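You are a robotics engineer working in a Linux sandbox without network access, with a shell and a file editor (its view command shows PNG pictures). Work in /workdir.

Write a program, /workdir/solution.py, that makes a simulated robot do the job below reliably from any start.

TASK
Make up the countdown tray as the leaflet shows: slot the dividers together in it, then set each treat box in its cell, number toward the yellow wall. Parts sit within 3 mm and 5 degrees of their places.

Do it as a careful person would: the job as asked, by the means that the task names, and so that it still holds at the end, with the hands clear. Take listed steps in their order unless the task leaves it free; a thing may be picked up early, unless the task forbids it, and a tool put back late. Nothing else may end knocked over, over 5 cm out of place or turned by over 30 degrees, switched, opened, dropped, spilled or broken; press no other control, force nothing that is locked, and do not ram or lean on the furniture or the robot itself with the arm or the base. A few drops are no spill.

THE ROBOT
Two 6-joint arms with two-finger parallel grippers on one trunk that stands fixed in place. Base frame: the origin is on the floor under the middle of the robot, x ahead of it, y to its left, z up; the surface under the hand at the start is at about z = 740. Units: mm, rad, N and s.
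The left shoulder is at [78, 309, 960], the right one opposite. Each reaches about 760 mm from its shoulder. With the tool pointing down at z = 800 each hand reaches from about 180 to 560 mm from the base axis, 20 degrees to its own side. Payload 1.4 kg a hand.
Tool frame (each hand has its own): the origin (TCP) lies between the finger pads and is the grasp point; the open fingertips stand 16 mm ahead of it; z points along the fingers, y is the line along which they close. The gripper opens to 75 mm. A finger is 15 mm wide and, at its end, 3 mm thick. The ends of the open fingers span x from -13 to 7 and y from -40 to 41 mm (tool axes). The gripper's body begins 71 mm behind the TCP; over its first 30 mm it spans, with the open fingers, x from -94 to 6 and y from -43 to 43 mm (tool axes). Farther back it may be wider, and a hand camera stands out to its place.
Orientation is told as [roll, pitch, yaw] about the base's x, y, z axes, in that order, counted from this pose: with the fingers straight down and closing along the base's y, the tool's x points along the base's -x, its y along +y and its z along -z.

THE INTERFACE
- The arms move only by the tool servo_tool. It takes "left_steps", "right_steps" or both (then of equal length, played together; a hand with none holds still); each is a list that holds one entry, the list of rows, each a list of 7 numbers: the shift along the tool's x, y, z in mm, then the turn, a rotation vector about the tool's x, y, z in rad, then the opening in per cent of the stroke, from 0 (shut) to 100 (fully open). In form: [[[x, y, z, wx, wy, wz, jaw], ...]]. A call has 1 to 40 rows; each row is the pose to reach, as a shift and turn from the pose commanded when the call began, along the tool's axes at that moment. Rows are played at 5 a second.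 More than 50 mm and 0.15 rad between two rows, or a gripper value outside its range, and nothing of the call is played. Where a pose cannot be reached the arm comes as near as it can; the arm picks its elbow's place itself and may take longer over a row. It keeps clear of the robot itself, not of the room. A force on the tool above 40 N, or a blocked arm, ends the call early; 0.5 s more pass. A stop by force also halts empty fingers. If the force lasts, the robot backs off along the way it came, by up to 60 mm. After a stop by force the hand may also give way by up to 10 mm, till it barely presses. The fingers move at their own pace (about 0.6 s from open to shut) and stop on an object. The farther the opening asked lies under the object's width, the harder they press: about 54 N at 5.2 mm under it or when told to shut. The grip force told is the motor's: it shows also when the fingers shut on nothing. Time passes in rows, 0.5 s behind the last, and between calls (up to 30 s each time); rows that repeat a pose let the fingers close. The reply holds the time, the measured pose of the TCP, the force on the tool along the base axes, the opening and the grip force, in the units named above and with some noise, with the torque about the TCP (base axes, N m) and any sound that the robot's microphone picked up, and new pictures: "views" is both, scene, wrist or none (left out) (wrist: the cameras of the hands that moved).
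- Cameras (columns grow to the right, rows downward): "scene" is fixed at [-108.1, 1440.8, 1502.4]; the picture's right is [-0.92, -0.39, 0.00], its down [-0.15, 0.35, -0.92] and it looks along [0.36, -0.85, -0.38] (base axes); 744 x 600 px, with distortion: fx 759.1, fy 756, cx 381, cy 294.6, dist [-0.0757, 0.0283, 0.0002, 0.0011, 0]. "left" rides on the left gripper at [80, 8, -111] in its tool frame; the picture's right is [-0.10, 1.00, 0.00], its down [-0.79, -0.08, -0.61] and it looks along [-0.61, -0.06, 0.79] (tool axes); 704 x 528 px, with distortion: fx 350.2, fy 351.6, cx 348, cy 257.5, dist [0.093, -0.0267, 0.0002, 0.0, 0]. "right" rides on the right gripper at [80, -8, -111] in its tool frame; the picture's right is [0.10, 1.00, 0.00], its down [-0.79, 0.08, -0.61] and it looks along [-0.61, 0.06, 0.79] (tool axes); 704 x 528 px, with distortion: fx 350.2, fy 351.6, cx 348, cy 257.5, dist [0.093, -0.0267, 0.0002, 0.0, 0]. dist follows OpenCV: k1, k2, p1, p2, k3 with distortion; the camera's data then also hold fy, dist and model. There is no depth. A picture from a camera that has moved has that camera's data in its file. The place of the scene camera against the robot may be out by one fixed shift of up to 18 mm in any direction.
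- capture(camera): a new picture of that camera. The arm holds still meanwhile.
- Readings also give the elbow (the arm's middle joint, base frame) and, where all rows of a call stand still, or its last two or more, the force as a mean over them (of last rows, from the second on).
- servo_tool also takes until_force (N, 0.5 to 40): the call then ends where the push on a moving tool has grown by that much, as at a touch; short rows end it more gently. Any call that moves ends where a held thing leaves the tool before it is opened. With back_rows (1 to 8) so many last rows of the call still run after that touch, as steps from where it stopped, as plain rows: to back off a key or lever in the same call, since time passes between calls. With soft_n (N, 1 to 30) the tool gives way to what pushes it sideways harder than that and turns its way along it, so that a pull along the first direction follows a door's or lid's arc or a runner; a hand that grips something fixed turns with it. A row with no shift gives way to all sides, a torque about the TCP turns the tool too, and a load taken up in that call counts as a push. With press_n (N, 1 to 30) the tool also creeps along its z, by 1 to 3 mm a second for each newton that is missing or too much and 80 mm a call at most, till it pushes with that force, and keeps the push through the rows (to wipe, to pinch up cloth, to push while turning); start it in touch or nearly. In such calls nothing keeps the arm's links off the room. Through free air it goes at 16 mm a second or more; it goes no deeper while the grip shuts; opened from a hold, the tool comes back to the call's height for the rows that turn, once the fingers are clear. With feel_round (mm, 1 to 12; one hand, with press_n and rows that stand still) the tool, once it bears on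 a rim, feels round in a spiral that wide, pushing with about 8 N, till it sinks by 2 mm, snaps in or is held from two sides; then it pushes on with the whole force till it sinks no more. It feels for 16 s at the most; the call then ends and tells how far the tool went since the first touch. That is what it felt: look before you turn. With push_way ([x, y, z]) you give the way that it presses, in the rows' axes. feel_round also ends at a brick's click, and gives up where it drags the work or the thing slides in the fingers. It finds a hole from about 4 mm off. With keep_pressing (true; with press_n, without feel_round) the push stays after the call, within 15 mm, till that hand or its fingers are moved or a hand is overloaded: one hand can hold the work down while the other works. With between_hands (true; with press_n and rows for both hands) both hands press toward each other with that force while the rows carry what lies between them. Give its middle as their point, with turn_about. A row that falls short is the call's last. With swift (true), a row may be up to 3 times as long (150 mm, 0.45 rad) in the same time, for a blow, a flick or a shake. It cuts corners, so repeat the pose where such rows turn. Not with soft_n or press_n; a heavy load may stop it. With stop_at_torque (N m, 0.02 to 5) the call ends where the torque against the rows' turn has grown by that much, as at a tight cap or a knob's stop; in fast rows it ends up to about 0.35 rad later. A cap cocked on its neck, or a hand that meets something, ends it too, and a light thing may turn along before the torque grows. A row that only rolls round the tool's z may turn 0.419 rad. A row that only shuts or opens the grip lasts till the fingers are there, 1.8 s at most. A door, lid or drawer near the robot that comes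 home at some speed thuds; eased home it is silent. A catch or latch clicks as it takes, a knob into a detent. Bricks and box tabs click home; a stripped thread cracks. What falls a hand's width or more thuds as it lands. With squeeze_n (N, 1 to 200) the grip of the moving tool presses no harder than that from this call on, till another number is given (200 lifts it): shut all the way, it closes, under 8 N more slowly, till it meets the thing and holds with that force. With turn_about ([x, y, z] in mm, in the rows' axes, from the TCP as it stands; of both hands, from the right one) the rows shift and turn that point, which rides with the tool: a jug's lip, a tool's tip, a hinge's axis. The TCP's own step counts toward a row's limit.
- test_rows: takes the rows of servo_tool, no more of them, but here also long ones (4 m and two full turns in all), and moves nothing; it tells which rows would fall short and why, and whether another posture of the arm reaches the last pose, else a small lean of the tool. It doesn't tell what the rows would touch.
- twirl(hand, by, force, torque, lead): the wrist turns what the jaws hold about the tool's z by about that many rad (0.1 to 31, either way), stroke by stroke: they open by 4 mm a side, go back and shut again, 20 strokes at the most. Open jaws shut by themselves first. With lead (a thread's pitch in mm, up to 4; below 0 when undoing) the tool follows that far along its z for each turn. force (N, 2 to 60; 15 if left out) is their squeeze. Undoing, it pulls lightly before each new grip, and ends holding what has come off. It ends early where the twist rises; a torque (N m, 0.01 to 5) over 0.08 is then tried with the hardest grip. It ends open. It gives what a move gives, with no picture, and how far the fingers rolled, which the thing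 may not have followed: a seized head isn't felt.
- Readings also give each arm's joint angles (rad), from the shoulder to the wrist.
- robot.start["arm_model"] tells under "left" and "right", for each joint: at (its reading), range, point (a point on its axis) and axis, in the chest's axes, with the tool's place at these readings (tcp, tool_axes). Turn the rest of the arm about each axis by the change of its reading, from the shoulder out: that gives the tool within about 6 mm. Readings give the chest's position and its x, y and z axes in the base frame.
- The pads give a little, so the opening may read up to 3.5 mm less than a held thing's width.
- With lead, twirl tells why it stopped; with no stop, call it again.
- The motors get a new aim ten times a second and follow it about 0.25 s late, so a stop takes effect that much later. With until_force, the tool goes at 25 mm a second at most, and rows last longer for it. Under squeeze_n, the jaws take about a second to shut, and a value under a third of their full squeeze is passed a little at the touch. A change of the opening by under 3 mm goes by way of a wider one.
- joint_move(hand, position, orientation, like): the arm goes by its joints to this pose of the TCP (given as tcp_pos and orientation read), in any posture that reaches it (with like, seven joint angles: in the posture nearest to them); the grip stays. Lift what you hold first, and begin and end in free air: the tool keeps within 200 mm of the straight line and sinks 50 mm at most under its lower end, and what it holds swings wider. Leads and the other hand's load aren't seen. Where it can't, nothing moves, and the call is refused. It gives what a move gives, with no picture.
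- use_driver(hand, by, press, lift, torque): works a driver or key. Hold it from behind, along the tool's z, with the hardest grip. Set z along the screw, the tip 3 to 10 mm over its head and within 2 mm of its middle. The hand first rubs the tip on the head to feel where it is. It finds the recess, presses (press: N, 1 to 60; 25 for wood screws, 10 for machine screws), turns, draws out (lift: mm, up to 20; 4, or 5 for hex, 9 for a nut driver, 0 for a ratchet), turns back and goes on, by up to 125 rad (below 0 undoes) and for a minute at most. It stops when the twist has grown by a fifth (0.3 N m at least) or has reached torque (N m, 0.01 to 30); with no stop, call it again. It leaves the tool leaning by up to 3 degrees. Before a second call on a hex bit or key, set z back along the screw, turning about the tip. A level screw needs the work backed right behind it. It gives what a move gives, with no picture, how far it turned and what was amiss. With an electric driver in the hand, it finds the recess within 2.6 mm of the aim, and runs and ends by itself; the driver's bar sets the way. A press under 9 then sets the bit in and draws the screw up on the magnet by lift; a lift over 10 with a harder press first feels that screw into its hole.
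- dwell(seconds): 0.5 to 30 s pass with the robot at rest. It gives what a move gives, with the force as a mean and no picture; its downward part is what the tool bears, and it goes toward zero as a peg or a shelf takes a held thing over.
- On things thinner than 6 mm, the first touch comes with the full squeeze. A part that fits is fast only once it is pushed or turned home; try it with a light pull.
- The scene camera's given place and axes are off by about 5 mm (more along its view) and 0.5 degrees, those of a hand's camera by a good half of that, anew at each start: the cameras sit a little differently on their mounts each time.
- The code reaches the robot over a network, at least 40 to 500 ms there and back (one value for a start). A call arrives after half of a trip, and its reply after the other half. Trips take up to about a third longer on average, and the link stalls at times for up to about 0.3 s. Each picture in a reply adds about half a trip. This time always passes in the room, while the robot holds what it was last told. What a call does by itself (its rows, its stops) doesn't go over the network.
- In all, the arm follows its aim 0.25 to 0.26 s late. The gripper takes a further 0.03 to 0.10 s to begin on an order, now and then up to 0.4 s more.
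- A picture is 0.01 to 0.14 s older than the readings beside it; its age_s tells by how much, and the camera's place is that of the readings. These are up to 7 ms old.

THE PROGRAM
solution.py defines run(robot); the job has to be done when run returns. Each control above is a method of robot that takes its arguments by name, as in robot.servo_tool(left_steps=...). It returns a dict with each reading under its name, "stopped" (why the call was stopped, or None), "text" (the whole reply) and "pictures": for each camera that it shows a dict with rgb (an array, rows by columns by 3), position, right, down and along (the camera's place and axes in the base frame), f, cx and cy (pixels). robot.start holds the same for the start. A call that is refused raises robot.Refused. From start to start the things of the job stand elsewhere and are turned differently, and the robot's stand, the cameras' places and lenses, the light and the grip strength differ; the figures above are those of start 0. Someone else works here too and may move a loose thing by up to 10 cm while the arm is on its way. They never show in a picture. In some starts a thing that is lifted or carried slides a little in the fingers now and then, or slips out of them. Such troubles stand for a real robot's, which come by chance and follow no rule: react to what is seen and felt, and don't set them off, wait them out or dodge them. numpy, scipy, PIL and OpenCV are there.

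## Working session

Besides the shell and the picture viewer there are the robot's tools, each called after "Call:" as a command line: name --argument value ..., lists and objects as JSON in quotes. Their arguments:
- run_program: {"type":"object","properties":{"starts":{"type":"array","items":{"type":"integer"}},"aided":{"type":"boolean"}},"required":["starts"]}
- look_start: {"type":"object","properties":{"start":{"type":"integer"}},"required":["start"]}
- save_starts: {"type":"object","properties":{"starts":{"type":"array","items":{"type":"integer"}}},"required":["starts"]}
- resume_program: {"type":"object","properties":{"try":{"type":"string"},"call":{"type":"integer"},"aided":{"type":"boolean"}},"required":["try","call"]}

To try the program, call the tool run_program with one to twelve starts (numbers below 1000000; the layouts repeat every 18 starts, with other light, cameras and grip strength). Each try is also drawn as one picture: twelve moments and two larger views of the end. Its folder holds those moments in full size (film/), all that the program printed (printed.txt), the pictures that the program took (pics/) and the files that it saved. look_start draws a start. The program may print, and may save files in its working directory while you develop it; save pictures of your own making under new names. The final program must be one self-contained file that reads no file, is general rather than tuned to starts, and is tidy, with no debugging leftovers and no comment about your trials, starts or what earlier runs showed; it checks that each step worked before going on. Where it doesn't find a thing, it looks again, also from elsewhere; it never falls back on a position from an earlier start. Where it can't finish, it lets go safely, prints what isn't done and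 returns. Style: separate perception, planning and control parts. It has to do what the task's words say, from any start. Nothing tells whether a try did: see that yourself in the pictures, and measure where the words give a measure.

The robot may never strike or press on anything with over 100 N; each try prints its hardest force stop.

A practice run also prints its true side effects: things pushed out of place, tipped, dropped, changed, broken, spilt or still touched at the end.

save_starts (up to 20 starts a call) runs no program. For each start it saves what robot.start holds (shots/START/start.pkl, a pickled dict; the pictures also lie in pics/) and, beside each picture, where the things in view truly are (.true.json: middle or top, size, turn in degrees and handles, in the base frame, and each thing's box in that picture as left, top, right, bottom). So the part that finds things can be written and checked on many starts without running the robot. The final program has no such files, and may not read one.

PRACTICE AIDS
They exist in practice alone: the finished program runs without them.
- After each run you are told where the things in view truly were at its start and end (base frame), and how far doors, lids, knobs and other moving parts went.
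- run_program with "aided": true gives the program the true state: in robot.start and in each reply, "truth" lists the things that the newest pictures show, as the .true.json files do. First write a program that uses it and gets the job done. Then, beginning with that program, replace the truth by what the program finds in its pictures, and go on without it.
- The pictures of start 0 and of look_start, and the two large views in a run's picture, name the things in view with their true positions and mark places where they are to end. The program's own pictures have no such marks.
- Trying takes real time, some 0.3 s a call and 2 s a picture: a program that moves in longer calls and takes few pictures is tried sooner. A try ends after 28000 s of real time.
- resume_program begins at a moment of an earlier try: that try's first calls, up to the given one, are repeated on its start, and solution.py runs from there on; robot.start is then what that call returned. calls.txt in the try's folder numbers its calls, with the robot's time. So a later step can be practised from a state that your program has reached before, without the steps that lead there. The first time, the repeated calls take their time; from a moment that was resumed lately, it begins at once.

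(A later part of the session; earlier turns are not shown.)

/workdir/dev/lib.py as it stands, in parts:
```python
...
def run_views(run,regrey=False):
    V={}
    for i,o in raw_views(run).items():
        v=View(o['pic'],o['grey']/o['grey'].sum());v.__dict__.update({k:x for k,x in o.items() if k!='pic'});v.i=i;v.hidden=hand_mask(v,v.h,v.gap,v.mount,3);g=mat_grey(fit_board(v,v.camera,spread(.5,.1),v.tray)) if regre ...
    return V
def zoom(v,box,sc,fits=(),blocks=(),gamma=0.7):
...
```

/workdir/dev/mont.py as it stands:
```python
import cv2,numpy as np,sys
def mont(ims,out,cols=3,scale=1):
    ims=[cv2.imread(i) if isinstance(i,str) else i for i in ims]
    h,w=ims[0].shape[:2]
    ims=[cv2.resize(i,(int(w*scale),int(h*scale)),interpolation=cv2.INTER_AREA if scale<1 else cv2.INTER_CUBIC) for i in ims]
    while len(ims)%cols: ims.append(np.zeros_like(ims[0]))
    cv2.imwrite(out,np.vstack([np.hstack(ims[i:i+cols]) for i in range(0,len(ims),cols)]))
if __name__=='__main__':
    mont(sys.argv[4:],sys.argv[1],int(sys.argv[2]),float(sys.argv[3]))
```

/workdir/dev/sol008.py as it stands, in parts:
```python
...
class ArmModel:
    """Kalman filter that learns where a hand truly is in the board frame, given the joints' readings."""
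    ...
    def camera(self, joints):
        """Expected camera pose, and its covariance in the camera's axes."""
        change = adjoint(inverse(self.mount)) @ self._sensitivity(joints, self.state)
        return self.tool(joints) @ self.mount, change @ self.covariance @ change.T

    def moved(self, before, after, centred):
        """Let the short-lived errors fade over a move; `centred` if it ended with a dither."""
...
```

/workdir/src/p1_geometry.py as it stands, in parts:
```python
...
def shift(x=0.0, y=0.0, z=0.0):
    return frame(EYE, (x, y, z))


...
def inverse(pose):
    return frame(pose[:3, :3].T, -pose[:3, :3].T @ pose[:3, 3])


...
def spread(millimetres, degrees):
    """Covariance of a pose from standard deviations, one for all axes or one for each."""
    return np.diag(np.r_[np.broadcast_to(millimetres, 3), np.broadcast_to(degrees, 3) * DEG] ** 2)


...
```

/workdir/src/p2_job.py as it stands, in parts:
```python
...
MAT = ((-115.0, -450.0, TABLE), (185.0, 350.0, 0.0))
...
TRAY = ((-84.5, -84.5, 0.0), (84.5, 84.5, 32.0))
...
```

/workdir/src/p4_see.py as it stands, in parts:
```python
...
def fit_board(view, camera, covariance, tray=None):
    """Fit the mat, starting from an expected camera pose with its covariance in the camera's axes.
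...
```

Call:
run_program --starts '[96,95,98,91,92,105]'

```text
start 96: the program ran to its end; ended at 1236 s after 464 calls; force stops 0; side effects: none; picture: runs/013_start96/film.png
truly, at the start (base frame, mm): black divider middle [530.0, 320.0, 760.0], turned 0.0 degrees; purple divider middle [530.0, 362.0, 760.0], turned 0.0 degrees; black divider middle [530.0, 404.0, 760.0], turned 0.0 degrees; purple divider middle [530.0, 446.0, 760.0], turned 0.0 degrees; orange treat box middle [533.0, -83.0, 775.0], turned 0.0 degrees; white treat box middle [624.0, 635.0, 769.0], turned -9.0 degrees; green treat box middle [515.0, -279.0, 772.0], turned 90.0 degrees; purple treat box middle [537.0, -172.0, 775.0], turned -113.0 degrees; yellow treat box middle [327.0, 260.0, 769.0], turned 138.0 degrees; red treat box middle [532.0, 5.0, 775.0], turned -156.0 degrees; teal treat box middle [427.0, -237.0, 775.0], turned -124.0 degrees; pink treat box middle [446.0, 588.0, 769.0], turned 20.0 degrees; black treat box middle [699.0, -176.0, 775.0], turned 107.0 degrees; countdown project board middle [565.0, 145.0, 747.0], turned -90.0 degrees; countdown tray middle [530.0, 195.0, 762.0], turned -90.0 degrees
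truly, at the end (base frame, mm): black divider middle [558.0, 197.0, 764.0], turned -90.0 degrees; purple divider middle [532.0, 171.0, 764.0], turned 0.0 degrees; black divider middle [505.0, 197.0, 764.0], turned -90.0 degrees; purple divider middle [532.0, 224.0, 764.0], turned 0.0 degrees; orange treat box middle [586.0, 251.0, 779.0], turned -90.0 degrees; white treat box middle [586.0, 197.0, 779.0], turned -90.0 degrees; green treat box middle [586.0, 145.0, 779.0], turned -90.0 degrees; purple treat box middle [532.0, 251.0, 779.0], turned -90.0 degrees; yellow treat box middle [532.0, 197.0, 779.0], turned -90.0 degrees; red treat box middle [533.0, 144.0, 779.0], turned -90.0 degrees; teal treat box middle [477.0, 250.0, 779.0], turned -90.0 degrees; pink treat box middle [479.0, 199.0, 779.0], turned -90.0 degrees; black treat box middle [479.0, 145.0, 779.0], turned -90.0 degrees
[18 t27] black divider
[33 t86]    missed
[45 t116]    divider 157 160 [-80.58   0.1    0.63  80.42   0.34   0.9 ]
[45 t116] black divider
[65 t174]    divider 160 160 [-80.58   0.11   0.87  80.42   0.32   0.94]
[65 t174] purple divider
[82 t218]    divider 150 159 [-80.61  -0.06   0.49  80.39  -0.24   0.46]
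[82 t218] purple divider
[100 t262]    divider 134 157 [-80.5    0.08  -0.85  80.49   0.03   0.17]
[100 t262] green treat box
[124 t328] white treat box
[138 t364] orange treat box
[159 t425]    missed
[162 t434]    missed
[165 t442]    missed
[168 t450]    missed
[171 t459]    missed
[174 t467]    missed
The orange treat box: it does not enter its cell.
[175 t471] SETBACK it does not enter its cell
[175 t471] orange treat box
[190 t507]    missed
[193 t516]    missed
[196 t525]    missed
[199 t533]    missed
[202 t542]    missed
[205 t550]    missed
The orange treat box: it does not enter its cell.
[206 t554] SETBACK it does not enter its cell
[206 t554] orange treat box
[222 t594]    missed
[225 t603]    missed
[228 t611]    missed
[238 t634] red treat box
[246 t657]    missed
[249 t665]    missed
[252 t673]    missed
[255 t682]    missed
[258 t690]    missed
[261 t699]    missed
The red treat box: it does not enter its cell.
[262 t702] SETBACK it does not enter its cell
[262 t702] red treat box
[278 t741]    missed
[281 t750]    missed
[284 t758]    missed
[293 t778] yellow treat box
[301 t804]    missed
[304 t812]    missed
[307 t821]    missed
[310 t829]    missed
[313 t837]    missed
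[316 t846]    missed
The yellow treat box: it does not enter its cell.
[317 t849] SETBACK it does not enter its cell
[317 t849] yellow treat box
[332 t890]    missed
[335 t898]    missed
[338 t907]    missed
[341 t915]    missed
[344 t924]    missed
[347 t932]    missed
The yellow treat box: it does not enter its cell.
[348 t936] SETBACK it does not enter its cell
[348 t936] yellow treat box
[367 t983] purple treat box
[393 t1051] black treat box
[419 t1122] pink treat box
[432 t1157] teal treat box
[459 t1223]    seated green shown 0.69 sup 1.36 col 1.00 knob 0.55 [  0.01   0.32   0.63   0.42   1.07 179.03]
[459 t1223] green treat box
[459 t1223] SEARCH green treat box [ 53.95 -50.34   4.  ]
[463 t1231]    found [ 62.46 -50.46   3.01] True
The tray is made up.
real 1803 cpu 64 calls 465 pics 111

start 95: the program ran to its end; ended at 699 s after 294 calls; force stops 0; side effects: none; picture: runs/013_start95/film.png
truly, at the start (base frame, mm): black divider middle [530.0, 270.0, 760.0], turned 0.0 degrees; purple divider middle [530.0, 312.0, 760.0], turned 0.0 degrees; black divider middle [530.0, 354.0, 760.0], turned 0.0 degrees; purple divider middle [530.0, 396.0, 760.0], turned 0.0 degrees; orange treat box middle [540.0, -62.0, 775.0], turned -10.0 degrees; white treat box middle [531.0, 554.0, 769.0], turned -116.0 degrees; green treat box middle [441.0, -357.0, 769.0], turned -136.0 degrees; purple treat box middle [563.0, -171.0, 775.0], turned 7.0 degrees; yellow treat box middle [447.0, 508.0, 773.0], turned -137.0 degrees; red treat box middle [477.0, 15.0, 775.0], turned -6.0 degrees; teal treat box middle [709.0, -214.0, 775.0], turned -56.0 degrees; pink treat box middle [666.0, 206.0, 775.0], turned -80.0 degrees; black treat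 box middle [638.0, 5.0, 775.0], turned 76.0 degrees
truly, at the end (base frame, mm): black divider middle [558.0, 146.0, 764.0], turned -90.0 degrees; purple divider middle [532.0, 120.0, 764.0], turned 0.0 degrees; black divider middle [505.0, 146.0, 764.0], turned -90.0 degrees; purple divider middle [532.0, 172.0, 764.0], turned 0.0 degrees; orange treat box middle [585.0, 197.0, 779.0], turned -90.0 degrees; white treat box middle [585.0, 146.0, 779.0], turned -91.0 degrees; green treat box middle [584.0, 94.0, 779.0], turned -91.0 degrees; purple treat box middle [533.0, 200.0, 779.0], turned -91.0 degrees; yellow treat box middle [532.0, 147.0, 779.0], turned -91.0 degrees; red treat box middle [531.0, 93.0, 779.0], turned -90.0 degrees; teal treat box middle [478.0, 199.0, 779.0], turned -91.0 degrees; pink treat box middle [479.0, 146.0, 779.0], turned -90.0 degrees; black treat box middle [479.0, 93.0, 779.0], turned -91.0 degrees
[18 t25] black divider
[39 t89]    divider 152 152 [-80.57   0.09   1.15  80.43   0.25   0.82]
[39 t89] black divider
[60 t142]    divider 158 159 [-80.54  -0.01  -0.37  80.46   0.11   0.43]
[60 t142] purple divider
[79 t188]    divider 157 164 [-80.48   0.06  -0.08  80.52  -0.08   0.16]
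[79 t188] purple divider
[99 t235]    divider 161 161 [-80.58  -0.02  -0.06  80.42  -0.19   0.55]
[99 t235] green treat box
[123 t292] white treat box
[138 t327] orange treat box
[153 t362] red treat box
[167 t396] yellow treat box
[182 t430] purple treat box
[210 t498] black treat box
[236 t568] pink treat box
The pink treat box: there is no clear way.
[242 t582] SETBACK there is no clear way
[242 t582] pink treat box
[262 t620] teal treat box
[291 t692]    seated white shown 0.42 sup 1.20 col 1.00 knob 0.79 [-0.1  -0.05  0.9   0.25  0.19 -0.22]
[291 t692] white treat box
[291 t692] SEARCH white treat box [54.42  1.08  4.  ]
[293 t694]    found [54.26  1.05  4.73] True
The tray is made up.
real 1026 cpu 40 calls 295 pics 64

start 98: the program ran to its end; ended at 639 s after 266 calls; force stops 0; side effects: none; picture: runs/013_start98/film.png
truly, at the start (base frame, mm): black divider middle [530.0, 120.0, 760.0], turned 0.0 degrees; purple divider middle [530.0, 162.0, 760.0], turned 0.0 degrees; black divider middle [530.0, 204.0, 760.0], turned 0.0 degrees; purple divider middle [530.0, 246.0, 760.0], turned 0.0 degrees; orange treat box middle [417.0, -352.0, 775.0], turned 85.0 degrees; white treat box middle [303.0, 222.0, 769.0], turned 175.0 degrees; green treat box middle [677.0, -370.0, 775.0], turned 149.0 degrees; purple treat box middle [516.0, -165.0, 775.0], turned -5.0 degrees; yellow treat box middle [670.0, 311.0, 775.0], turned -32.0 degrees; red treat box middle [401.0, -233.0, 773.0], turned 38.0 degrees; teal treat box middle [658.0, -520.0, 769.0], turned 36.0 degrees; pink treat box middle [657.0, 152.0, 775.0], turned 136.0 degrees; black treat box middle [430.0, -436.0, 775.0], turned 110.0 degrees; countdown tray middle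 [530.0, -5.0, 762.0], turned -90.0 degrees; countdown project board middle [565.0, -55.0, 747.0], turned -90.0 degrees
truly, at the end (base frame, mm): black divider middle [558.0, -5.0, 764.0], turned -90.0 degrees; purple divider middle [531.0, -32.0, 764.0], turned 0.0 degrees; black divider middle [505.0, -5.0, 764.0], turned -90.0 degrees; purple divider middle [531.0, 22.0, 764.0], turned 0.0 degrees; orange treat box middle [584.0, 49.0, 779.0], turned -90.0 degrees; white treat box middle [583.0, -5.0, 779.0], turned -90.0 degrees; green treat box middle [584.0, -58.0, 779.0], turned -90.0 degrees; purple treat box middle [531.0, 47.0, 779.0], turned -90.0 degrees; yellow treat box middle [531.0, -4.0, 779.0], turned -90.0 degrees; red treat box middle [530.0, -59.0, 779.0], turned -90.0 degrees; teal treat box middle [478.0, 48.0, 779.0], turned -90.0 degrees; pink treat box middle [478.0, -4.0, 779.0], turned -90.0 degrees; black treat box middle [477.0, -59.0, 779.0], turned -90.0 degrees
[18 t23] black divider
[39 t78]    divider 152 152 [-80.54   0.05  -0.11  80.46   0.19   0.6 ]
[39 t78] black divider
[58 t122]    divider 145 145 [-80.55   0.08   1.05  80.45   0.21   0.37]
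[58 t122] purple divider
[77 t166]    divider 129 130 [-80.57  -0.02  -0.01  80.43  -0.17   0.16]
[77 t166] purple divider
[95 t206]    divider 138 138 [-80.55   0.01  -0.07  80.45  -0.11   0.06]
[95 t206] green treat box
[110 t243] white treat box
[125 t282] orange treat box
[152 t350] red treat box
[166 t387] yellow treat box
[181 t422] purple treat box
[196 t460] black treat box
[210 t495] pink treat box
[236 t556] teal treat box
The tray is made up.
real 899 cpu 38 calls 267 pics 60

start 91: the program ran to its end; ended at 547 s after 241 calls; force stops 0; side effects: none; picture: runs/013_start91/film.png
truly, at the start (base frame, mm): black divider middle [480.0, -30.0, 760.0], turned 0.0 degrees; purple divider middle [480.0, 12.0, 760.0], turned 0.0 degrees; black divider middle [480.0, 54.0, 760.0], turned 0.0 degrees; purple divider middle [480.0, 96.0, 760.0], turned 0.0 degrees; orange treat box middle [299.0, -249.0, 769.0], turned 120.0 degrees; white treat box middle [406.0, 285.0, 769.0], turned 62.0 degrees; green treat box middle [630.0, -237.0, 775.0], turned 11.0 degrees; purple treat box middle [509.0, -681.0, 769.0], turned -111.0 degrees; yellow treat box middle [646.0, 156.0, 775.0], turned -3.0 degrees; red treat box middle [529.0, -321.0, 775.0], turned -104.0 degrees; teal treat box middle [467.0, -479.0, 775.0], turned 35.0 degrees; pink treat box middle [351.0, 174.0, 773.0], turned 94.0 degrees; black treat box middle [627.0, -367.0, 775.0], turned -35.0 degrees; countdown tray middle [480.0, -155.0, 762.0], turned -90.0 degrees; countdown project board middle [515.0, -205.0, 747.0], turned -90.0 degrees
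truly, at the end (base frame, mm): black divider middle [507.0, -156.0, 764.0], turned 90.0 degrees; purple divider middle [481.0, -183.0, 764.0], turned 0.0 degrees; black divider middle [454.0, -156.0, 764.0], turned 90.0 degrees; purple divider middle [481.0, -129.0, 764.0], turned 0.0 degrees; orange treat box middle [533.0, -105.0, 779.0], turned -90.0 degrees; white treat box middle [533.0, -156.0, 779.0], turned -90.0 degrees; green treat box middle [534.0, -209.0, 779.0], turned -90.0 degrees; purple treat box middle [480.0, -103.0, 779.0], turned -90.0 degrees; yellow treat box middle [483.0, -158.0, 779.0], turned -90.0 degrees; red treat box middle [480.0, -210.0, 779.0], turned -90.0 degrees; teal treat box middle [428.0, -103.0, 779.0], turned -90.0 degrees; pink treat box middle [428.0, -157.0, 779.0], turned -90.0 degrees; black treat box middle [427.0, -209.0, 779.0], turned -90.0 degrees
[18 t20] black divider
[37 t76]    divider 164 164 [-80.52  -0.02   0.36  80.48  -0.08   0.74]
[37 t76] black divider
[57 t127]    divider 151 151 [-80.53  -0.03   0.69  80.47  -0.1    0.54]
[57 t127] purple divider
[76 t170]    divider 152 152 [-80.6    0.04   0.68  80.4    0.23   0.4 ]
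[76 t170] purple divider
[95 t212]    divider 118 119 [-80.59   0.07   1.04  80.41   0.27   0.4 ]
[95 t212] green treat box
[108 t240] white treat box
[136 t304] orange treat box
[149 t334] red treat box
The red treat box: it is not where it was seen.
[151 t341] SETBACK it is not where it was seen
[151 t341] red treat box
[151 t341] SEARCH red treat box [  48.8  -166.01    0.01]
[153 t344]    found [  49.01 -165.88   -0.11] False
[167 t371] yellow treat box
[182 t406] purple treat box
[195 t438] black treat box
[208 t465] pink treat box
[221 t498] teal treat box
[238 t541]    seated orange shown 0.69 sup 1.50 col 1.00 knob 0.23 [   0.16   -0.93   -1.25    0.04    1.14 -178.85]
[238 t541] orange treat box
[238 t541] SEARCH orange treat box [53.56 52.23  4.  ]
[240 t543]    found [53.11 51.17  3.57] True
The tray is made up.
real 842 cpu 37 calls 242 pics 57

start 92: the program ran to its end; ended at 660 s after 297 calls; force stops 0; side effects: cd box1 is still touched; picture: runs/013_start92/film.png
truly, at the start (base frame, mm): black divider middle [530.0, 120.0, 760.0], turned 0.0 degrees; purple divider middle [530.0, 162.0, 760.0], turned 0.0 degrees; black divider middle [530.0, 204.0, 760.0], turned 0.0 degrees; purple divider middle [530.0, 246.0, 760.0], turned 0.0 degrees; orange treat box middle [578.0, -521.0, 769.0], turned -162.0 degrees; white treat box middle [500.0, 422.0, 769.0], turned 77.0 degrees; green treat box middle [462.0, -233.0, 775.0], turned 153.0 degrees; purple treat box middle [688.0, -425.0, 775.0], turned 76.0 degrees; yellow treat box middle [404.0, 365.0, 772.0], turned 40.0 degrees; red treat box middle [661.0, -244.0, 775.0], turned -32.0 degrees; teal treat box middle [542.0, -148.0, 775.0], turned -57.0 degrees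; pink treat box middle [676.0, 370.0, 772.0], turned 84.0 degrees; black treat box middle [461.0, -335.0, 775.0], turned -30.0 degrees
truly, at the end (base frame, mm): black divider middle [556.0, -4.0, 764.0], turned -89.0 degrees; purple divider middle [531.0, -31.0, 764.0], turned 1.0 degrees; black divider middle [504.0, -5.0, 764.0], turned -89.0 degrees; purple divider middle [529.0, 22.0, 764.0], turned 1.0 degrees; orange treat box middle [583.0, 51.0, 779.0], turned -89.0 degrees; white treat box middle [582.0, -5.0, 779.0], turned -89.0 degrees; green treat box middle [586.0, -56.0, 779.0], turned -90.0 degrees; purple treat box middle [688.0, -425.0, 775.0], turned 76.0 degrees; yellow treat box middle [404.0, 365.0, 772.0], turned 40.0 degrees; red treat box middle [195.0, -409.0, 1006.0], turned -103.0 degrees; teal treat box middle [542.0, -148.0, 775.0], turned -57.0 degrees; pink treat box middle [676.0, 370.0, 772.0], turned 84.0 degrees; black treat box middle [461.0, -335.0, 775.0], turned -30.0 degrees
treat box: there is no clear way.
[252 t574] SETBACK there is no clear way
[252 t574] black treat box
The black treat box: there is no clear way.
[254 t577] SETBACK there is no clear way
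[254 t577] black treat box
The black treat box: there is no clear way.
[256 t581] SETBACK there is no clear way
[256 t581] black treat box
The black treat box: there is no clear way.
[258 t585] SETBACK there is no clear way
[258 t585] black treat box
The black treat box: there is no clear way.
[260 t588] SETBACK there is no clear way
[260 t588] black treat box
The black treat box: there is no clear way.
[262 t592] SETBACK there is no clear way
[262 t592] black treat box
The black treat box: there is no clear way.
[264 t596] SETBACK there is no clear way
[264 t596] pink treat box
The pink treat box: there is no clear way.
[266 t600] SETBACK there is no clear way
[266 t600] pink treat box
The pink treat box: there is no clear way.
[268 t603] SETBACK there is no clear way
[268 t603] pink treat box
The pink treat box: there is no clear way.
[270 t607] SETBACK there is no clear way
[270 t607] pink treat box
The pink treat box: there is no clear way.
[272 t611] SETBACK there is no clear way
[272 t611] pink treat box
The pink treat box: there is no clear way.
[274 t614] SETBACK there is no clear way
[274 t614] pink treat box
The pink treat box: there is no clear way.
[276 t618] SETBACK there is no clear way
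[276 t618] pink treat box
The pink treat box: there is no clear way.
[278 t622] SETBACK there is no clear way
[278 t622] teal treat box
The teal treat box: there is no clear way.
[280 t625] SETBACK there is no clear way
[280 t625] teal treat box
The teal treat box: there is no clear way.
[282 t629] SETBACK there is no clear way
[282 t629] teal treat box
The teal treat box: there is no clear way.
[284 t633] SETBACK there is no clear way
[284 t633] teal treat box
The teal treat box: there is no clear way.
[286 t637] SETBACK there is no clear way
[286 t637] teal treat box
The teal treat box: there is no clear way.
[288 t640] SETBACK there is no clear way
[288 t640] teal treat box
The teal treat box: there is no clear way.
[290 t644] SETBACK there is no clear way
[290 t644] teal treat box
The teal treat box: there is no clear way.
[292 t648] SETBACK there is no clear way
Stopped: there is no clear way.
Stopped: there is no clear way.
Not in place: red treat box, yellow treat box, purple treat box, black treat box, pink treat box, teal treat box.
real 1017 cpu 72 calls 298 pics 59

start 105: the program ran to its end; ended at 606 s after 251 calls; force stops 0; side effects: none; picture: runs/013_start105/film.png
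truly, at the start (base frame, mm): black divider middle [480.0, 220.0, 760.0], turned 0.0 degrees; purple divider middle [480.0, 262.0, 760.0], turned 0.0 degrees; black divider middle [480.0, 304.0, 760.0], turned 0.0 degrees; purple divider middle [480.0, 346.0, 760.0], turned 0.0 degrees; orange treat box middle [639.0, -297.0, 775.0], turned -173.0 degrees; white treat box middle [336.0, 155.0, 772.0], turned -14.0 degrees; green treat box middle [463.0, -195.0, 775.0], turned -47.0 degrees; purple treat box middle [373.0, -376.0, 772.0], turned -90.0 degrees; yellow treat box middle [507.0, 518.0, 769.0], turned 61.0 degrees; red treat box middle [585.0, -427.0, 769.0], turned 102.0 degrees; teal treat box middle [547.0, -127.0, 775.0], turned 66.0 degrees; pink treat box middle [641.0, 139.0, 775.0], turned 0.0 degrees; black treat box middle [437.0, -334.0, 775.0], turned -102.0 degrees
truly, at the end (base frame, mm): black divider middle [508.0, 94.0, 764.0], turned -90.0 degrees; purple divider middle [482.0, 67.0, 764.0], turned 0.0 degrees; black divider middle [455.0, 94.0, 764.0], turned -90.0 degrees; purple divider middle [481.0, 120.0, 764.0], turned 0.0 degrees; orange treat box middle [535.0, 145.0, 779.0], turned -90.0 degrees; white treat box middle [534.0, 94.0, 779.0], turned -90.0 degrees; green treat box middle [536.0, 40.0, 779.0], turned -90.0 degrees; purple treat box middle [483.0, 147.0, 779.0], turned -90.0 degrees; yellow treat box middle [481.0, 92.0, 779.0], turned -90.0 degrees; red treat box middle [482.0, 41.0, 779.0], turned -90.0 degrees; teal treat box middle [428.0, 146.0, 779.0], turned -90.0 degrees; pink treat box middle [428.0, 92.0, 779.0], turned -90.0 degrees; black treat box middle [429.0, 41.0, 779.0], turned -90.0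 degrees
[18 t25] black divider
[38 t80]    divider 160 161 [-80.57   0.05   0.14  80.43   0.21   0.42]
[38 t80] black divider
[57 t126]    divider 152 161 [-80.48  -0.04  -0.41  80.51  -0.05   0.33]
[57 t126] purple divider
[75 t168]    divider 155 160 [-80.55   0.01   0.04  80.45  -0.1    0.27]
[75 t168] purple divider
[91 t214]    missed
[102 t237]    divider 164 164 [-80.62  -0.05   0.27  80.38  -0.28   1.08]
[102 t237] green treat box
The green treat box: it is not where it was seen.
[105 t246] SETBACK it is not where it was seen
[105 t246] green treat box
[105 t246] SEARCH green treat box [ -17.05 -290.02   -0.01]
[107 t251]    found [ -64.12 -353.36   -0.19] False
[120 t280] white treat box
[134 t314] orange treat box
[148 t348] red treat box
[163 t386] yellow treat box
[178 t425] purple treat box
[192 t461] black treat box
[206 t493] pink treat box
[221 t528] teal treat box
[248 t599]    seated red shown 0.69 sup 1.59 col 1.00 knob 0.00 [ 0.41  0.59  0.54 -0.4  -0.07 -0.25]
[248 t599] red treat box
[248 t599] SEARCH red treat box [  1.06 -53.87   4.  ]
[250 t602]    found [  1.45 -53.39   4.35] True
The tray is made up.
real 888 cpu 39 calls 252 pics 61
```

```bash
cd /workdir && awk '$1>=124 && $1<=240' runs/013_start96/debug.txt | cut -c1-150 | head -130
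```

```text
 124    look True 728 tray 125 145 [-0.6   2.72] -0.06
 124    seated green shown 1.00 sup 1.66 col 1.00 knob 1.00 [-0.35  0.65  0.28 -0.36  0.1   0.04]
 124 white treat box
 124   plan left 3.2 pitch 48 False
 126    look False 4 tray 0 0 [-0.6   2.72] -0.06
 126    box shown 0.77 sup 1.44 col 1.00 knob 0.89 lead 1.06 [-0.58  0.77 -0.55 -0.09 -0.1  -0.77]
 127       approach [-0.82  1.45  1.42]
 128       approach [-0.22  0.25 -0.97]
 129    gap 13.1
 131    look True 285 tray 66 76 [-0.59  2.97] -0.09
 131    held 75 90 [ 0.87 -0.11 -0.81  0.04  0.79  1.02]
 132       box [-1.93  0.96 20.49  0.25  0.32  0.09]
 133       box [ 0.01 -0.23 -0.09  0.05 -0.13  0.03]
 134       approach [-1.2  -0.68 -0.27]
 135       approach [ 0.18  0.62 -0.08]
 138    look True 180 tray 100 126 [-0.78  2.93] -0.20
 138    seated white shown 1.00 sup 1.66 col 1.00 knob 0.86 [-0.32  0.63  0.21 -0.53  0.39 -0.03]
 138 orange treat box
 138   plan right 3.5 pitch 16 [-179.5  -251.72]
 141    look True 847 tray 137 176 [0.08 3.37] -0.28
 141    box shown 1.00 sup 1.10 col 1.00 knob 1.00 lead 1.28 [ 0.19 -0.4   0.01  0.   -0.2  -0.08]
 142       approach [-0.52  1.09  1.34]
 143       approach [ 0.94 -0.66 -0.67]
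 144       approach [-0.32 -0.17  0.34]
 145    gap 13.1
 147    look True 485 tray 145 148 [-0.01  3.04] 0.07
 148    set down [ 0.04  0.04 -0.09 -0.09  0.06  0.06 -0.07 -0.07]
 150   plan left 1.2 pitch 24 False
 153    look True 554 tray 144 151 [-0.63  2.95] 0.18
 153    box shown 0.98 sup 1.23 col 1.00 knob 1.00 lead 1.59 [-1.77 -0.24 -0.18 -0.16 -0.21  0.03]
 154       approach [-0.   -1.17  1.93]
 155       approach [ 0.2  -0.05  0.26]
 156    gap 13.3
 158    look True 566 tray 65 75 [4.57 3.38] -0.70
 158    held 104 113 [ 0.32 -0.05  0.56 -0.09  0.    0.17]
 159       box [ 1.22  1.05 26.81  0.14 -0.45  0.1 ]
 159    missed
 161    look True 533 tray 51 64 [4.57 3.38] -0.70
 161    held 108 115 [ 0.26 -0.14  0.68 -0.21  0.09  0.33]
 162       box [ 1.79  0.51 26.93  0.13 -0.6   0.04]
 162    missed
 164    look True 534 tray 52 65 [4.57 3.38] -0.70
 164    held 109 114 [ 0.33 -0.06  0.52 -0.15  0.01  0.45]
 165       box [ 4.22  0.7  26.4  -0.01 -0.71  0.03]
 165    missed
 167    look True 522 tray 46 56 [4.57 3.38] -0.70
 167    held 110 116 [ 0.33 -0.14  0.53 -0.29 -0.    0.64]
 168       box [-0.15  0.05 26.67  0.06 -0.58 -0.04]
 168    missed
 170    look True 538 tray 57 66 [4.57 3.38] -0.70
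 170    held 110 116 [ 0.28 -0.18  0.62 -0.12  0.12  0.65]
 171       box [ 2.68  1.84 27.41  0.06 -0.69  0.05]
 171    missed
 173    look True 521 tray 47 61 [4.57 3.38] -0.70
 173    held 109 116 [ 0.3  -0.18  0.48  0.02  0.09  0.66]
 174       box [ 2.85  0.04 26.82  0.26 -0.74  0.04]
 174    missed
 175 SETBACK it does not enter its cell
 175 orange treat box
 179    look True 416 tray 92 103 [4.48 3.11] -0.18
 180    set down [-0.   -0.   -0.11 -0.11  0.02  0.02 -0.09 -0.09]
 182   plan left 1.5 pitch 24 False
 184    look True 559 tray 156 237 [4.82 2.83] 0.05
 184    box shown 1.00 sup 1.10 col 1.00 knob 1.00 lead 1.01 [-0.24 -1.16 -0.14  0.11 -0.02 -0.13]
 185       approach [-0.72 -1.45  0.86]
 186       approach [ 0.19 -0.06  0.59]
 187    gap 13.1
 189    look True 609 tray 27 33 [4.82 2.83] 0.05
 189    held 95 97 [0.9  0.12 0.11 0.05 0.1  0.03]
 190       box [ 1.73 -0.13 26.95 -0.04 -0.56  0.01]
 190    missed
 192    look True 580 tray 30 33 [4.82 2.83] 0.05
 192    held 97 98 [ 0.88  0.11  0.12  0.04  0.15 -0.04]
 193       box [ 3.84  1.15 26.38 -0.04 -0.79  0.1 ]
 193    missed
 195    look True 594 tray 28 32 [4.82 2.83] 0.05
 195    held 96 98 [ 0.88  0.14  0.14  0.16  0.16 -0.17]
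 196       box [ 2.96 -1.06 27.33  0.01 -0.34 -0.12]
 196    missed
 198    look True 590 tray 29 31 [4.82 2.83] 0.05
 198    held 98 98 [ 0.9   0.15  0.16  0.22  0.13 -0.27]
 199       box [-2.9  -1.02 25.9  -0.08  0.01 -0.11]
 199    missed
 201    look True 606 tray 29 36 [4.82 2.83] 0.05
 201    held 96 98 [ 0.89  0.17  0.22  0.13  0.15 -0.44]
 202       box [ 2.27  1.57 26.69  0.1  -0.56 -0.04]
 202    missed
 204    look True 585 tray 30 34 [4.82 2.83] 0.05
 204    held 97 98 [ 0.91  0.22  0.12  0.2   0.14 -0.47]
 205       box [ 1.78 -1.38 26.62 -0.02 -0.59 -0.13]
 205    missed
 206 SETBACK it does not enter its cell
 206 orange treat box
 210    look True 441 tray 103 231 [4.73 2.32] 0.04
 211    set down [-0.47 -0.47 -0.7  -0.7  -0.3  -0.3  -0.54 -0.54]
 213   plan left 1.5 pitch 24 False
 215    look True 530 tray 0 0 [4.73 2.32] 0.04
 215    box shown 1.00 sup 1.37 col 1.00 knob 1.00 lead 1.98 [ 1.77 -0.33  0.16 -0.37  0.19  0.1 ]
 216       approach [ 0.7  -0.96  2.42]
 217       approach [-0.11 -1.24  0.12]
 218       approach [-0.62 -0.36 -0.29]
 219    gap 13.4
 221    look True 529 tray 86 113 [4.21 3.01] 0.01
 221    held 94 98 [ 0.06  0.12  0.51 -0.4  -0.03 -0.25]
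 222       box [-2.01  0.25 25.05 -0.23  0.09  0.23]
 222    missed
 224    look True 549 tray 91 118 [4.06 3.02] -0.08
 224    held 91 95 [-0.33 -0.28  0.6  -1.11  0.75 -0.27]
 225       box [ 1.51 -0.36 26.99  0.09 -0.74  0.  ]
 225    missed
 227    look True 525 tray 86 125 [3.91 3.15] -0.10
 227    held 99 100 [ 0.05  0.13  0.49 -0.36  0.02 -0.24]
 228       box [ 4.89 -2.41 27.18 -0.19 -0.88 -0.05]
 228    missed
 230    look True 518 tray 85 119 [3.93 2.99] -0.09
 230    held 98 101 [ 0.04  0.08  0.54 -0.41 -0.03 -0.25]
 231       box [-1.92  0.6  22.25 -0.08 -0.06  0.2 ]
 232       box [-1.01 -0.54 -0.27 -0.15  0.01 -0.01]
 233       approach [-1.21  1.02 -1.26]
 234       approach [-1.09 -1.29 -0.79]
 235       approach [-0.67  0.11  1.28]
 238    look True 657 tray 130 174 [4.03 3.09] -0.26
 238    seated orange shown 1.00 sup 1.72 col 1.00 knob 1.00 [-1.67  0.44 -0.   -0.84 -0.47 -0.11]
 238 red treat box
 238   plan left 1.5 pitch 24 False
 240    look True 892 tray 0 0 [4.03 3.09] -0.26
 240    box shown 1.00 sup 1.09 col 1.00 knob 1.00 lead 1.31 [ 0.38  0.05 -0.24 -0.05 -0.23 -0.88]
```

```bash
cd /workdir && grep -n "red treat" runs/013_start92/debug.txt | head -3; awk '$1>=135 && $1<=175' runs/013_start92/debug.txt | cut -c1-150 | head -50; echo; awk '$1>=234 && $1<=250' runs/013_start95/debug.txt | cut -c1-150
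```

```text
14:  18 red treat box (array([ 130.72, -238.96,    0.02]), -32, 0, '2.00')
200: 185 red treat box
232: 210 red treat box
 135       box [-0.96 -0.92 20.13 -0.24  0.11 -0.06]
 136       box [ 1.73 -0.86 -0.75 -0.02 -0.41 -0.02]
 137       approach [ 0.4  -1.39  1.17]
 138       approach [-1.38  0.06 -0.2 ]
 139       approach [0.55 0.99 1.02]
 142    look True 576 tray 64 76 [13.05  0.38] 0.69
 142    seated orange shown 1.00 sup 0.62 col 1.00 knob 0.50 [   0.      0.16    0.99   -0.     -1.34 -179.03]
 142 orange treat box
 142 SEARCH orange treat box [65.41 54.01  4.  ]
 145    look True 723 tray 146 181 [12.98  0.63] 0.70
 145    found [65.33 54.45  2.79] False
 145   plan left 5.0 pitch 32 [-168.     78.58]
 147    look True 528 tray 96 138 [13.12  0.54] 0.44
 147    box shown 1.00 sup 0.24 col 0.53 knob 0.18 lead 0.08 [-2.07  0.8  -2.81 -1.03 -0.07  0.2 ]
 147 MOVED orange treat box [ -0.5    0.2   -0.19   0.58  -0.14 -89.46]
 147   plan left 3.1 pitch 40 False
 149    look True 525 tray 41 42 [13.12  0.54] 0.44
 149    box shown 0.77 sup 0.56 col 0.52 knob 1.00 lead 0.95 [  2.82  10.09  -2.59   0.43  -1.26 -89.41]
 149 SETBACK it is not where it was seen
 149 orange treat box
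 149 SEARCH orange treat box [65.83 54.25  2.61]
 151    look True 740 tray 138 176 [13.16  0.49] 0.49
 153    look True 748 tray 93 112 [12.98  0.72] 0.43
 156    look True 591 tray 102 112 [12.28  0.49] 0.88
 156    found [64.46 54.35  4.64] False
 156   plan left 3.7 pitch 40 False
 159    look True 403 tray 114 139 [12.13  0.67] 0.88
 159    box shown 0.83 sup 0.38 col 0.52 knob 1.00 lead 2.20 [  2.64 -10.93  -4.56   0.21   0.31  86.67]
 159 SETBACK it is not where it was seen
 159 orange treat box
 159 SEARCH orange treat box [64.46 54.35  4.64]
 161    look True 741 tray 148 182 [12.22  0.48] 0.63
 163    look True 711 tray 98 136 [11.5   0.75] 0.43
 166    look True 612 tray 109 120 [11.38  0.5 ] 0.84
 168    look True 705 tray 160 180 [11.11  0.58] 0.71
 170    look True 1375 tray 216 224 [11.21  0.57] 0.73
 172    look True 1109 tray 88 90 [11.37  0.66] 0.69
 174    look True 557 tray 0 0 [11.37  0.66] 0.69

 236    look True 1296 tray 178 204 [1.38 1.39] -0.42
 236    seated black shown 1.00 sup 0.85 col 1.00 knob 0.94 [ 0.11  0.37  0.54 -0.31  0.37 -0.09]
 236 pink treat box
 236   plan left 2.0 pitch 32 False
 238    look True 344 tray 2 3 [1.38 1.39] -0.42
 238    box shown 0.91 sup 1.18 col 1.00 knob 0.91 lead 1.53 [ 0.3  -0.19 -0.14 -0.13  0.06 -0.4 ]
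 239       approach [1.53 0.87 2.77]
 240       approach [-0.69 -0.77 -0.79]
 241       approach [ 0.04 -1.27  0.13]
 242    gap 13.2
 242 SETBACK there is no clear way
 242 pink treat box
 247    look True 138 tray 2 2 [1.38 1.39] -0.42
 248    set down [0.52 0.52 0.4  0.4  0.73 0.73 0.6  0.6 ]
 250   plan left 2.5 pitch 40 False
```

```bash
cd /workdir && grep -n " look " runs/013_start92/debug.txt | awk '{print $2,$4,$5,$7,$8,$9,$10,$11,$12,$13}' | head -48 | column -c 200; awk '$1>=186 && $1<=216' runs/013_start92/debug.txt | cut -c1-150
```

```text
 188    look True 591 tray 22 23 [10.66  0.48] 0.63
 188    box shown 1.00 sup 1.36 col 1.00 knob 1.00 lead 1.27 [-0.05 -0.24 -0.13 -0.15  0.02 -0.08]
 189       approach [0.9  1.54 0.43]
 190       approach [-0.34 -0.32  0.72]
 191    gap 13.5
 193    look True 542 tray 42 49 [10.66  0.48] 0.63
 193    held 117 121 [-1.1  -0.29  0.13 -0.14 -1.72 -0.31]
 194       box [ 2.68  1.44 39.45  0.31 -1.14  0.27]
 194    missed
 196    look True 573 tray 37 48 [10.66  0.48] 0.63
 196    held 119 125 [-1.1  -0.26  0.14 -0.08 -1.71 -0.26]
 197       box [ 2.41  0.33 39.4   0.09 -1.28  0.29]
 197    missed
 199    look True 546 tray 34 43 [10.66  0.48] 0.63
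 199    held 119 123 [-1.14 -0.35  0.16 -0.24 -1.61 -0.22]
 200       box [ 4.68  0.   39.14  0.12 -1.19  0.45]
 200    missed
 202    look True 546 tray 28 55 [10.66  0.48] 0.63
 202    held 120 123 [-1.14 -0.33  0.18 -0.2  -1.54 -0.19]
 203       box [ 2.41 -0.33 39.43  0.01 -1.4   0.12]
 203    missed
 205    look True 547 tray 23 56 [10.66  0.48] 0.63
 205    held 119 124 [-1.13 -0.34  0.14 -0.25 -1.52 -0.16]
 206       box [ 3.83  2.41 39.57  0.12 -1.39  0.26]
 206    missed
 208    look True 553 tray 38 53 [10.66  0.48] 0.63
 208    held 121 126 [-1.15 -0.34  0.18 -0.25 -1.48 -0.12]
 209       box [ 3.68  1.02 39.14  0.3  -1.5   0.34]
 209    missed
 210 SETBACK it does not enter its cell
 210 red treat box
 212 SETBACK there is no clear way
 212 red treat box
 214 SETBACK there is no clear way
 214 red treat box
 216 SETBACK there is no clear way
 216 red treat boxbash: column: command not found
```

```bash
cd /workdir && cat dev/pic.py; python dev/pic.py 013_start96 3 0.75 0,0,704,528 141 147 153 158 161 238 2>&1 | tail -3
```

```text
import pickle,sys,cv2,numpy as np
sys.path.insert(0,'/workdir/dev')
from mont import mont
import glob
L=pickle.load(open(glob.glob('/workdir/runs/%s*'%sys.argv[1])[0]+'/log.pkl','rb'))
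L=L[0] if isinstance(L,tuple) else L
cols=int(sys.argv[2]);sc=float(sys.argv[3]);crop=eval(sys.argv[4]);ims=[]
for i in map(int,sys.argv[5:]):
    im=list(L[i][2]['pictures'].values())[0]['rgb'][...,::-1].copy()
    im=(255*(im/255.)**0.8).astype(np.uint8)
    if crop: im=im[crop[1]:crop[3],crop[0]:crop[2]].copy()
    cv2.putText(im,str(i),(3,14),0,.5,(0,0,255),1);ims.append(im)
mont(ims,'/workdir/pics/a.png',cols,sc)
```

```bash
cd /workdir && grep " look " runs/013_start92/debug.txt | awk '{printf "%s %s %s t%s %s%s %s %s| ", $1,$3,$4,$6,$8,$9,$10,$11; if(NR%3==0)print ""}' | head -16
```

```text
5 True 904 t0 [0.0.] 0.00 | 7 True 417 t114 [-0.190.08] 0.00 | 9 True 462 t0 [-0.190.08] 0.00 | 
14 True 436 t0 [-0.190.08] 0.00 | 16 True 336 t94 [-0.290.56] -0.03 | 18 True 338 t0 [-0.290.56] -0.03 | 
20 True 244 t202 [-0.010.37] -0.08 | 23 True 169 t135 [-0.180.37] -0.09 | 26 True 257 t227 [-0.20.23] 0.07 | 
37 True 157 t185 [-0.010.55] 0.31 | 39 True 643 t176 [-0.410.26] 0.24 | 44 True 502 t97 [-0.730.14] 0.36 | 
47 True 259 t249 [-0.140.33] 0.30 | 56 True 265 t142 [-0.180.76] 0.41 | 58 True 569 t206 [-0.460.58] 0.22 | 
62 True 445 t169 [-0.630.51] 0.16 | 65 True 289 t256 [-0.280.44] 0.27 | 76 True 505 t198 [-0.150.39] 0.41 | 
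78 True 718 t98 [-0.260.22] 0.45 | 81 True 630 t69 [-0.30.28] 0.53 | 84 True 467 t263 [0.040.25] 0.46 | 
95 True 766 t257 [-0.50.46] 0.72 | 98 True 571 t0 [-0.50.46] 0.72 | 103 True 534 t182 [-0.440.36] 0.70 | 
111 True 641 t289 [-0.440.31] 0.72 | 114 False 0 t0 [-0.440.31] 0.72 | 120 True 489 t84 [-0.520.71] 0.69 | 
126 True 501 t123 [-0.30.57] 0.87 | 129 False 50 t0 [-0.30.57] 0.87 | 134 True 520 t41 [-0.30.57] 0.87 | 
142 True 576 t64 [13.050.38] 0.69 | 145 True 723 t146 [12.980.63] 0.70 | 147 True 528 t96 [13.120.54] 0.44 | 
149 True 525 t41 [13.120.54] 0.44 | 151 True 740 t138 [13.160.49] 0.49 | 153 True 748 t93 [12.980.72] 0.43 | 
156 True 591 t102 [12.280.49] 0.88 | 159 True 403 t114 [12.130.67] 0.88 | 161 True 741 t148 [12.220.48] 0.63 | 
163 True 711 t98 [11.50.75] 0.43 | 166 True 612 t109 [11.380.5 ] 0.84| 168 True 705 t160 [11.110.58] 0.71 | 
170 True 1375 t216 [11.210.57] 0.73 | 172 True 1109 t88 [11.370.66] 0.69 | 174 True 557 t0 [11.370.66] 0.69 | 
176 True 389 t0 [11.370.66] 0.69 | 178 True 553 t157 [10.70.7] 0.67 | 180 True 601 t96 [10.470.55] 0.63 | 
```

View /workdir/pics/a.png

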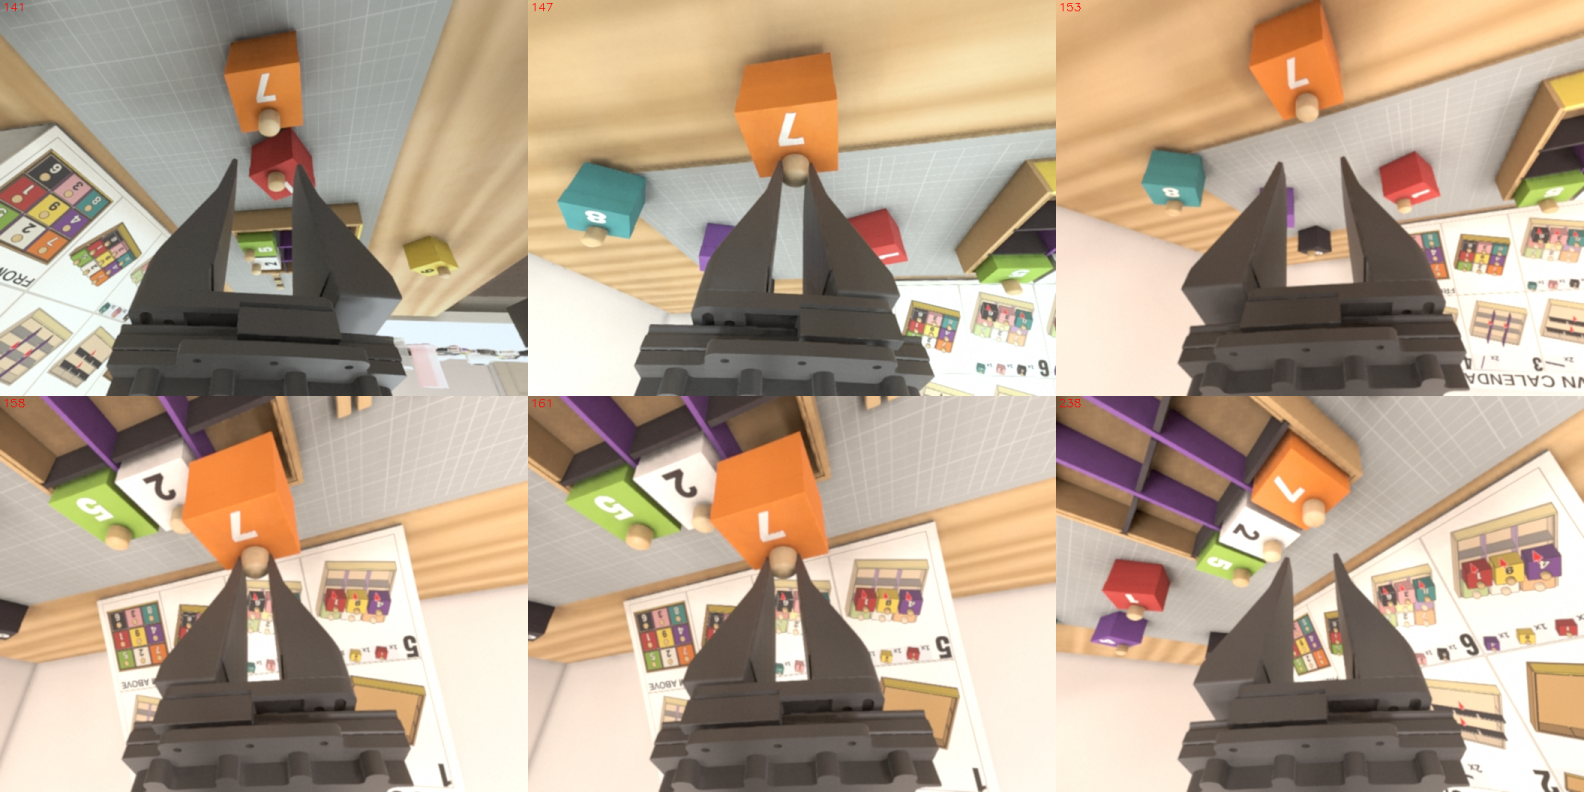

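```bash
cd /workdir && cat > dev/t45.py <<'E'
exec(open('/workdir/dev/lib.py').read())
V=run_views('013_start92');ks=sorted(V)
def border(f):
    m=f.matches;onx=np.isin(m[:,0],np.array(MAT)[:,0]);ony=np.isin(m[:,1],np.array(MAT)[:,1])&~onx;ok=np.abs(f.errors)<.8
    return 'x %d/%d y %d/%d'%((ok&onx).sum(),onx.sum(),(ok&ony).sum(),ony.sum())
prev={}
for i in ks:
    v=V[i];p=prev.get(v.h);prev[v.h]=v
    if not 118<i<182 or p is None: continue
    m=ArmModel(v.h,v.mount);m.__dict__.update(pickle.loads(pickle.dumps(p.model)));m.moved(p.joints,v.joints,False)
    c,cov=m.camera(v.joints)
    f=fit_board(v,c,cov,v.tray);g=fit_board(v,v.camera,spread(.5,.1),v.tray);h=fit_board(v,shift(-10)@v.camera,spread(.5,.1),v.tray)
    print(i,v.h,'pred-final',(c-v.camera)[:3,3].round(1),'sd',np.sqrt(np.diag(cov))[:3].round(1),'first',f.inliers,len(f.errors),border(f),'| final',g.inliers,border(g),'| -10:',h.inliers,border(h))
ims=[zoom(V[i],(0,0,704,528),1,[fit_board(V[i],V[i].camera,spread(.5,.1),V[i].tray)],[(inverse(V[i].camera)@V[i].tray,TRAY,(255,0,0)),(inverse(V[i].camera),MAT,(0,0,255))]) for i in (134,142,145,170)]
mont(ims,'/workdir/pics/a.png',2,1.0)
E
python dev/t45.py
```

```text
120 left pred-final [ 0.1  1.  -0.3] sd [0.9 0.7 0.9] first 490 518 x 35/41 y 22/22 | final 491 x 34/41 y 22/22 | -10: 429 x 0/0 y 22/22
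126 left pred-final [-0.2 -0.3  0.1] sd [0.9 0.6 0.8] first 501 517 x 74/74 y 20/22 | final 500 x 74/74 y 20/22 | -10: 391 x 0/0 y 21/22
129 right pred-final [0.6 1.9 0. ] sd [1.2 0.8 1. ] first 50 56 x 0/0 y 11/11 | final 16 x 0/0 y 0/9 | -10: 16 x 0/0 y 0/10
134 right pred-final [ 0.7 -0.8 -0.1] sd [1.2 0.8 0.7] first 519 525 x 30/30 y 21/21 | final 519 x 30/30 y 21/21 | -10: 476 x 0/1 y 21/21
142 right pred-final [-0.6  0.9  0.3] sd [1.1 0.6 0.6] first 558 566 x 55/55 y 24/24 | final 559 x 55/55 y 24/24 | -10: 473 x 0/0 y 24/25
145 left pred-final [-0.7 -2.6 -0.3] sd [0.9 0.6 0.6] first 548 578 x 37/37 y 20/20 | final 724 x 37/37 y 20/20 | -10: 642 x 0/0 y 21/21
147 left pred-final [-0.1 -0.4 -0.1] sd [0.9 0.6 0.6] first 528 550 x 43/43 y 20/20 | final 525 x 43/43 y 20/20 | -10: 458 x 0/0 y 21/21
149 left pred-final [ 0.1 -0.2 -0.1] sd [0.8 0.6 1. ] first 523 536 x 56/56 y 18/18 | final 524 x 56/56 y 18/18 | -10: 444 x 0/0 y 18/18
151 left pred-final [-0.1 -0.2 -0.4] sd [0.9 0.6 0.7] first 740 769 x 40/40 y 20/20 | final 742 x 41/41 y 20/20 | -10: 626 x 0/0 y 20/20
153 left pred-final [-0.6 -0.4 -0.2] sd [0.9 0.6 0.6] first 747 764 x 69/69 y 2/2 | final 747 x 69/69 y 1/2 | -10: 647 x 0/0 y 2/2
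156 right pred-final [-1.1  1.9 -0.3] sd [1.  0.6 0.6] first 591 599 x 39/39 y 34/34 | final 591 x 39/39 y 34/34 | -10: 484 x 0/0 y 34/34
159 left pred-final [-0.7 -2.5 -0.3] sd [0.7 0.6 1. ] first 406 415 x 69/69 y 14/14 | final 408 x 69/69 y 14/14 | -10: 276 x 1/1 y 14/14
161 left pred-final [-0.1 -0.4 -0. ] sd [0.9 0.6 0.6] first 742 766 x 40/40 y 20/20 | final 741 x 40/40 y 20/20 | -10: 624 x 0/0 y 20/20
163 left pred-final [ 0.8  0.5 -0.2] sd [0.9 0.6 0.6] first 711 726 x 67/67 y 2/2 | final 713 x 67/67 y 2/2 | -10: 642 x 0/0 y 2/2
166 right pred-final [-0.3  0.8 -0.1] sd [0.9 0.4 0.4] first 613 623 x 40/40 y 35/35 | final 611 x 40/40 y 35/35 | -10: 500 x 0/0 y 35/35
168 right pred-final [0.5 0.2 0.2] sd [0.9 0.8 0.7] first 706 741 x 118/118 y 16/16 | final 705 x 118/118 y 16/16 | -10: 520 x 0/0 y 16/17
170 right pred-final [0.1 0.5 0. ] sd [0.8 0.7 0.6] first 1375 1411 x 126/127 y 40/40 | final 1373 x 126/127 y 40/40 | -10: 1169 x 0/0 y 40/40
172 right pred-final [-0.1 -0.2 -0.1] sd [0.8 0.7 0.6] first 1108 1132 x 53/53 y 32/32 | final 1107 x 53/53 y 32/32 | -10: 1019 x 0/0 y 33/33
174 right pred-final [-0.3 -0.4 -0.1] sd [0.9 0.7 0.7] first 552 585 x 19/19 y 31/31 | final 553 x 19/19 y 31/31 | -10: 525 x 0/1 y 30/30
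176 right pred-final [-0.2 -0.2 -0. ] sd [0.9 0.9 0.8] first 389 422 x 34/34 y 32/32 | final 390 x 34/34 y 32/32 | -10: 325 x 0/0 y 31/31
178 right pred-final [-0.3 -0.3 -0. ] sd [0.8 0.8 0.6] first 553 593 x 96/96 y 22/22 | final 554 x 96/96 y 22/22 | -10: 383 x 0/0 y 21/21
180 right pred-final [-0.  -0.1  0.1] sd [0.7 0.7 0.6] first 601 615 x 123/123 y 70/70 | final 602 x 123/123 y 70/70 | -10: 437 x 0/0 y 69/70
```

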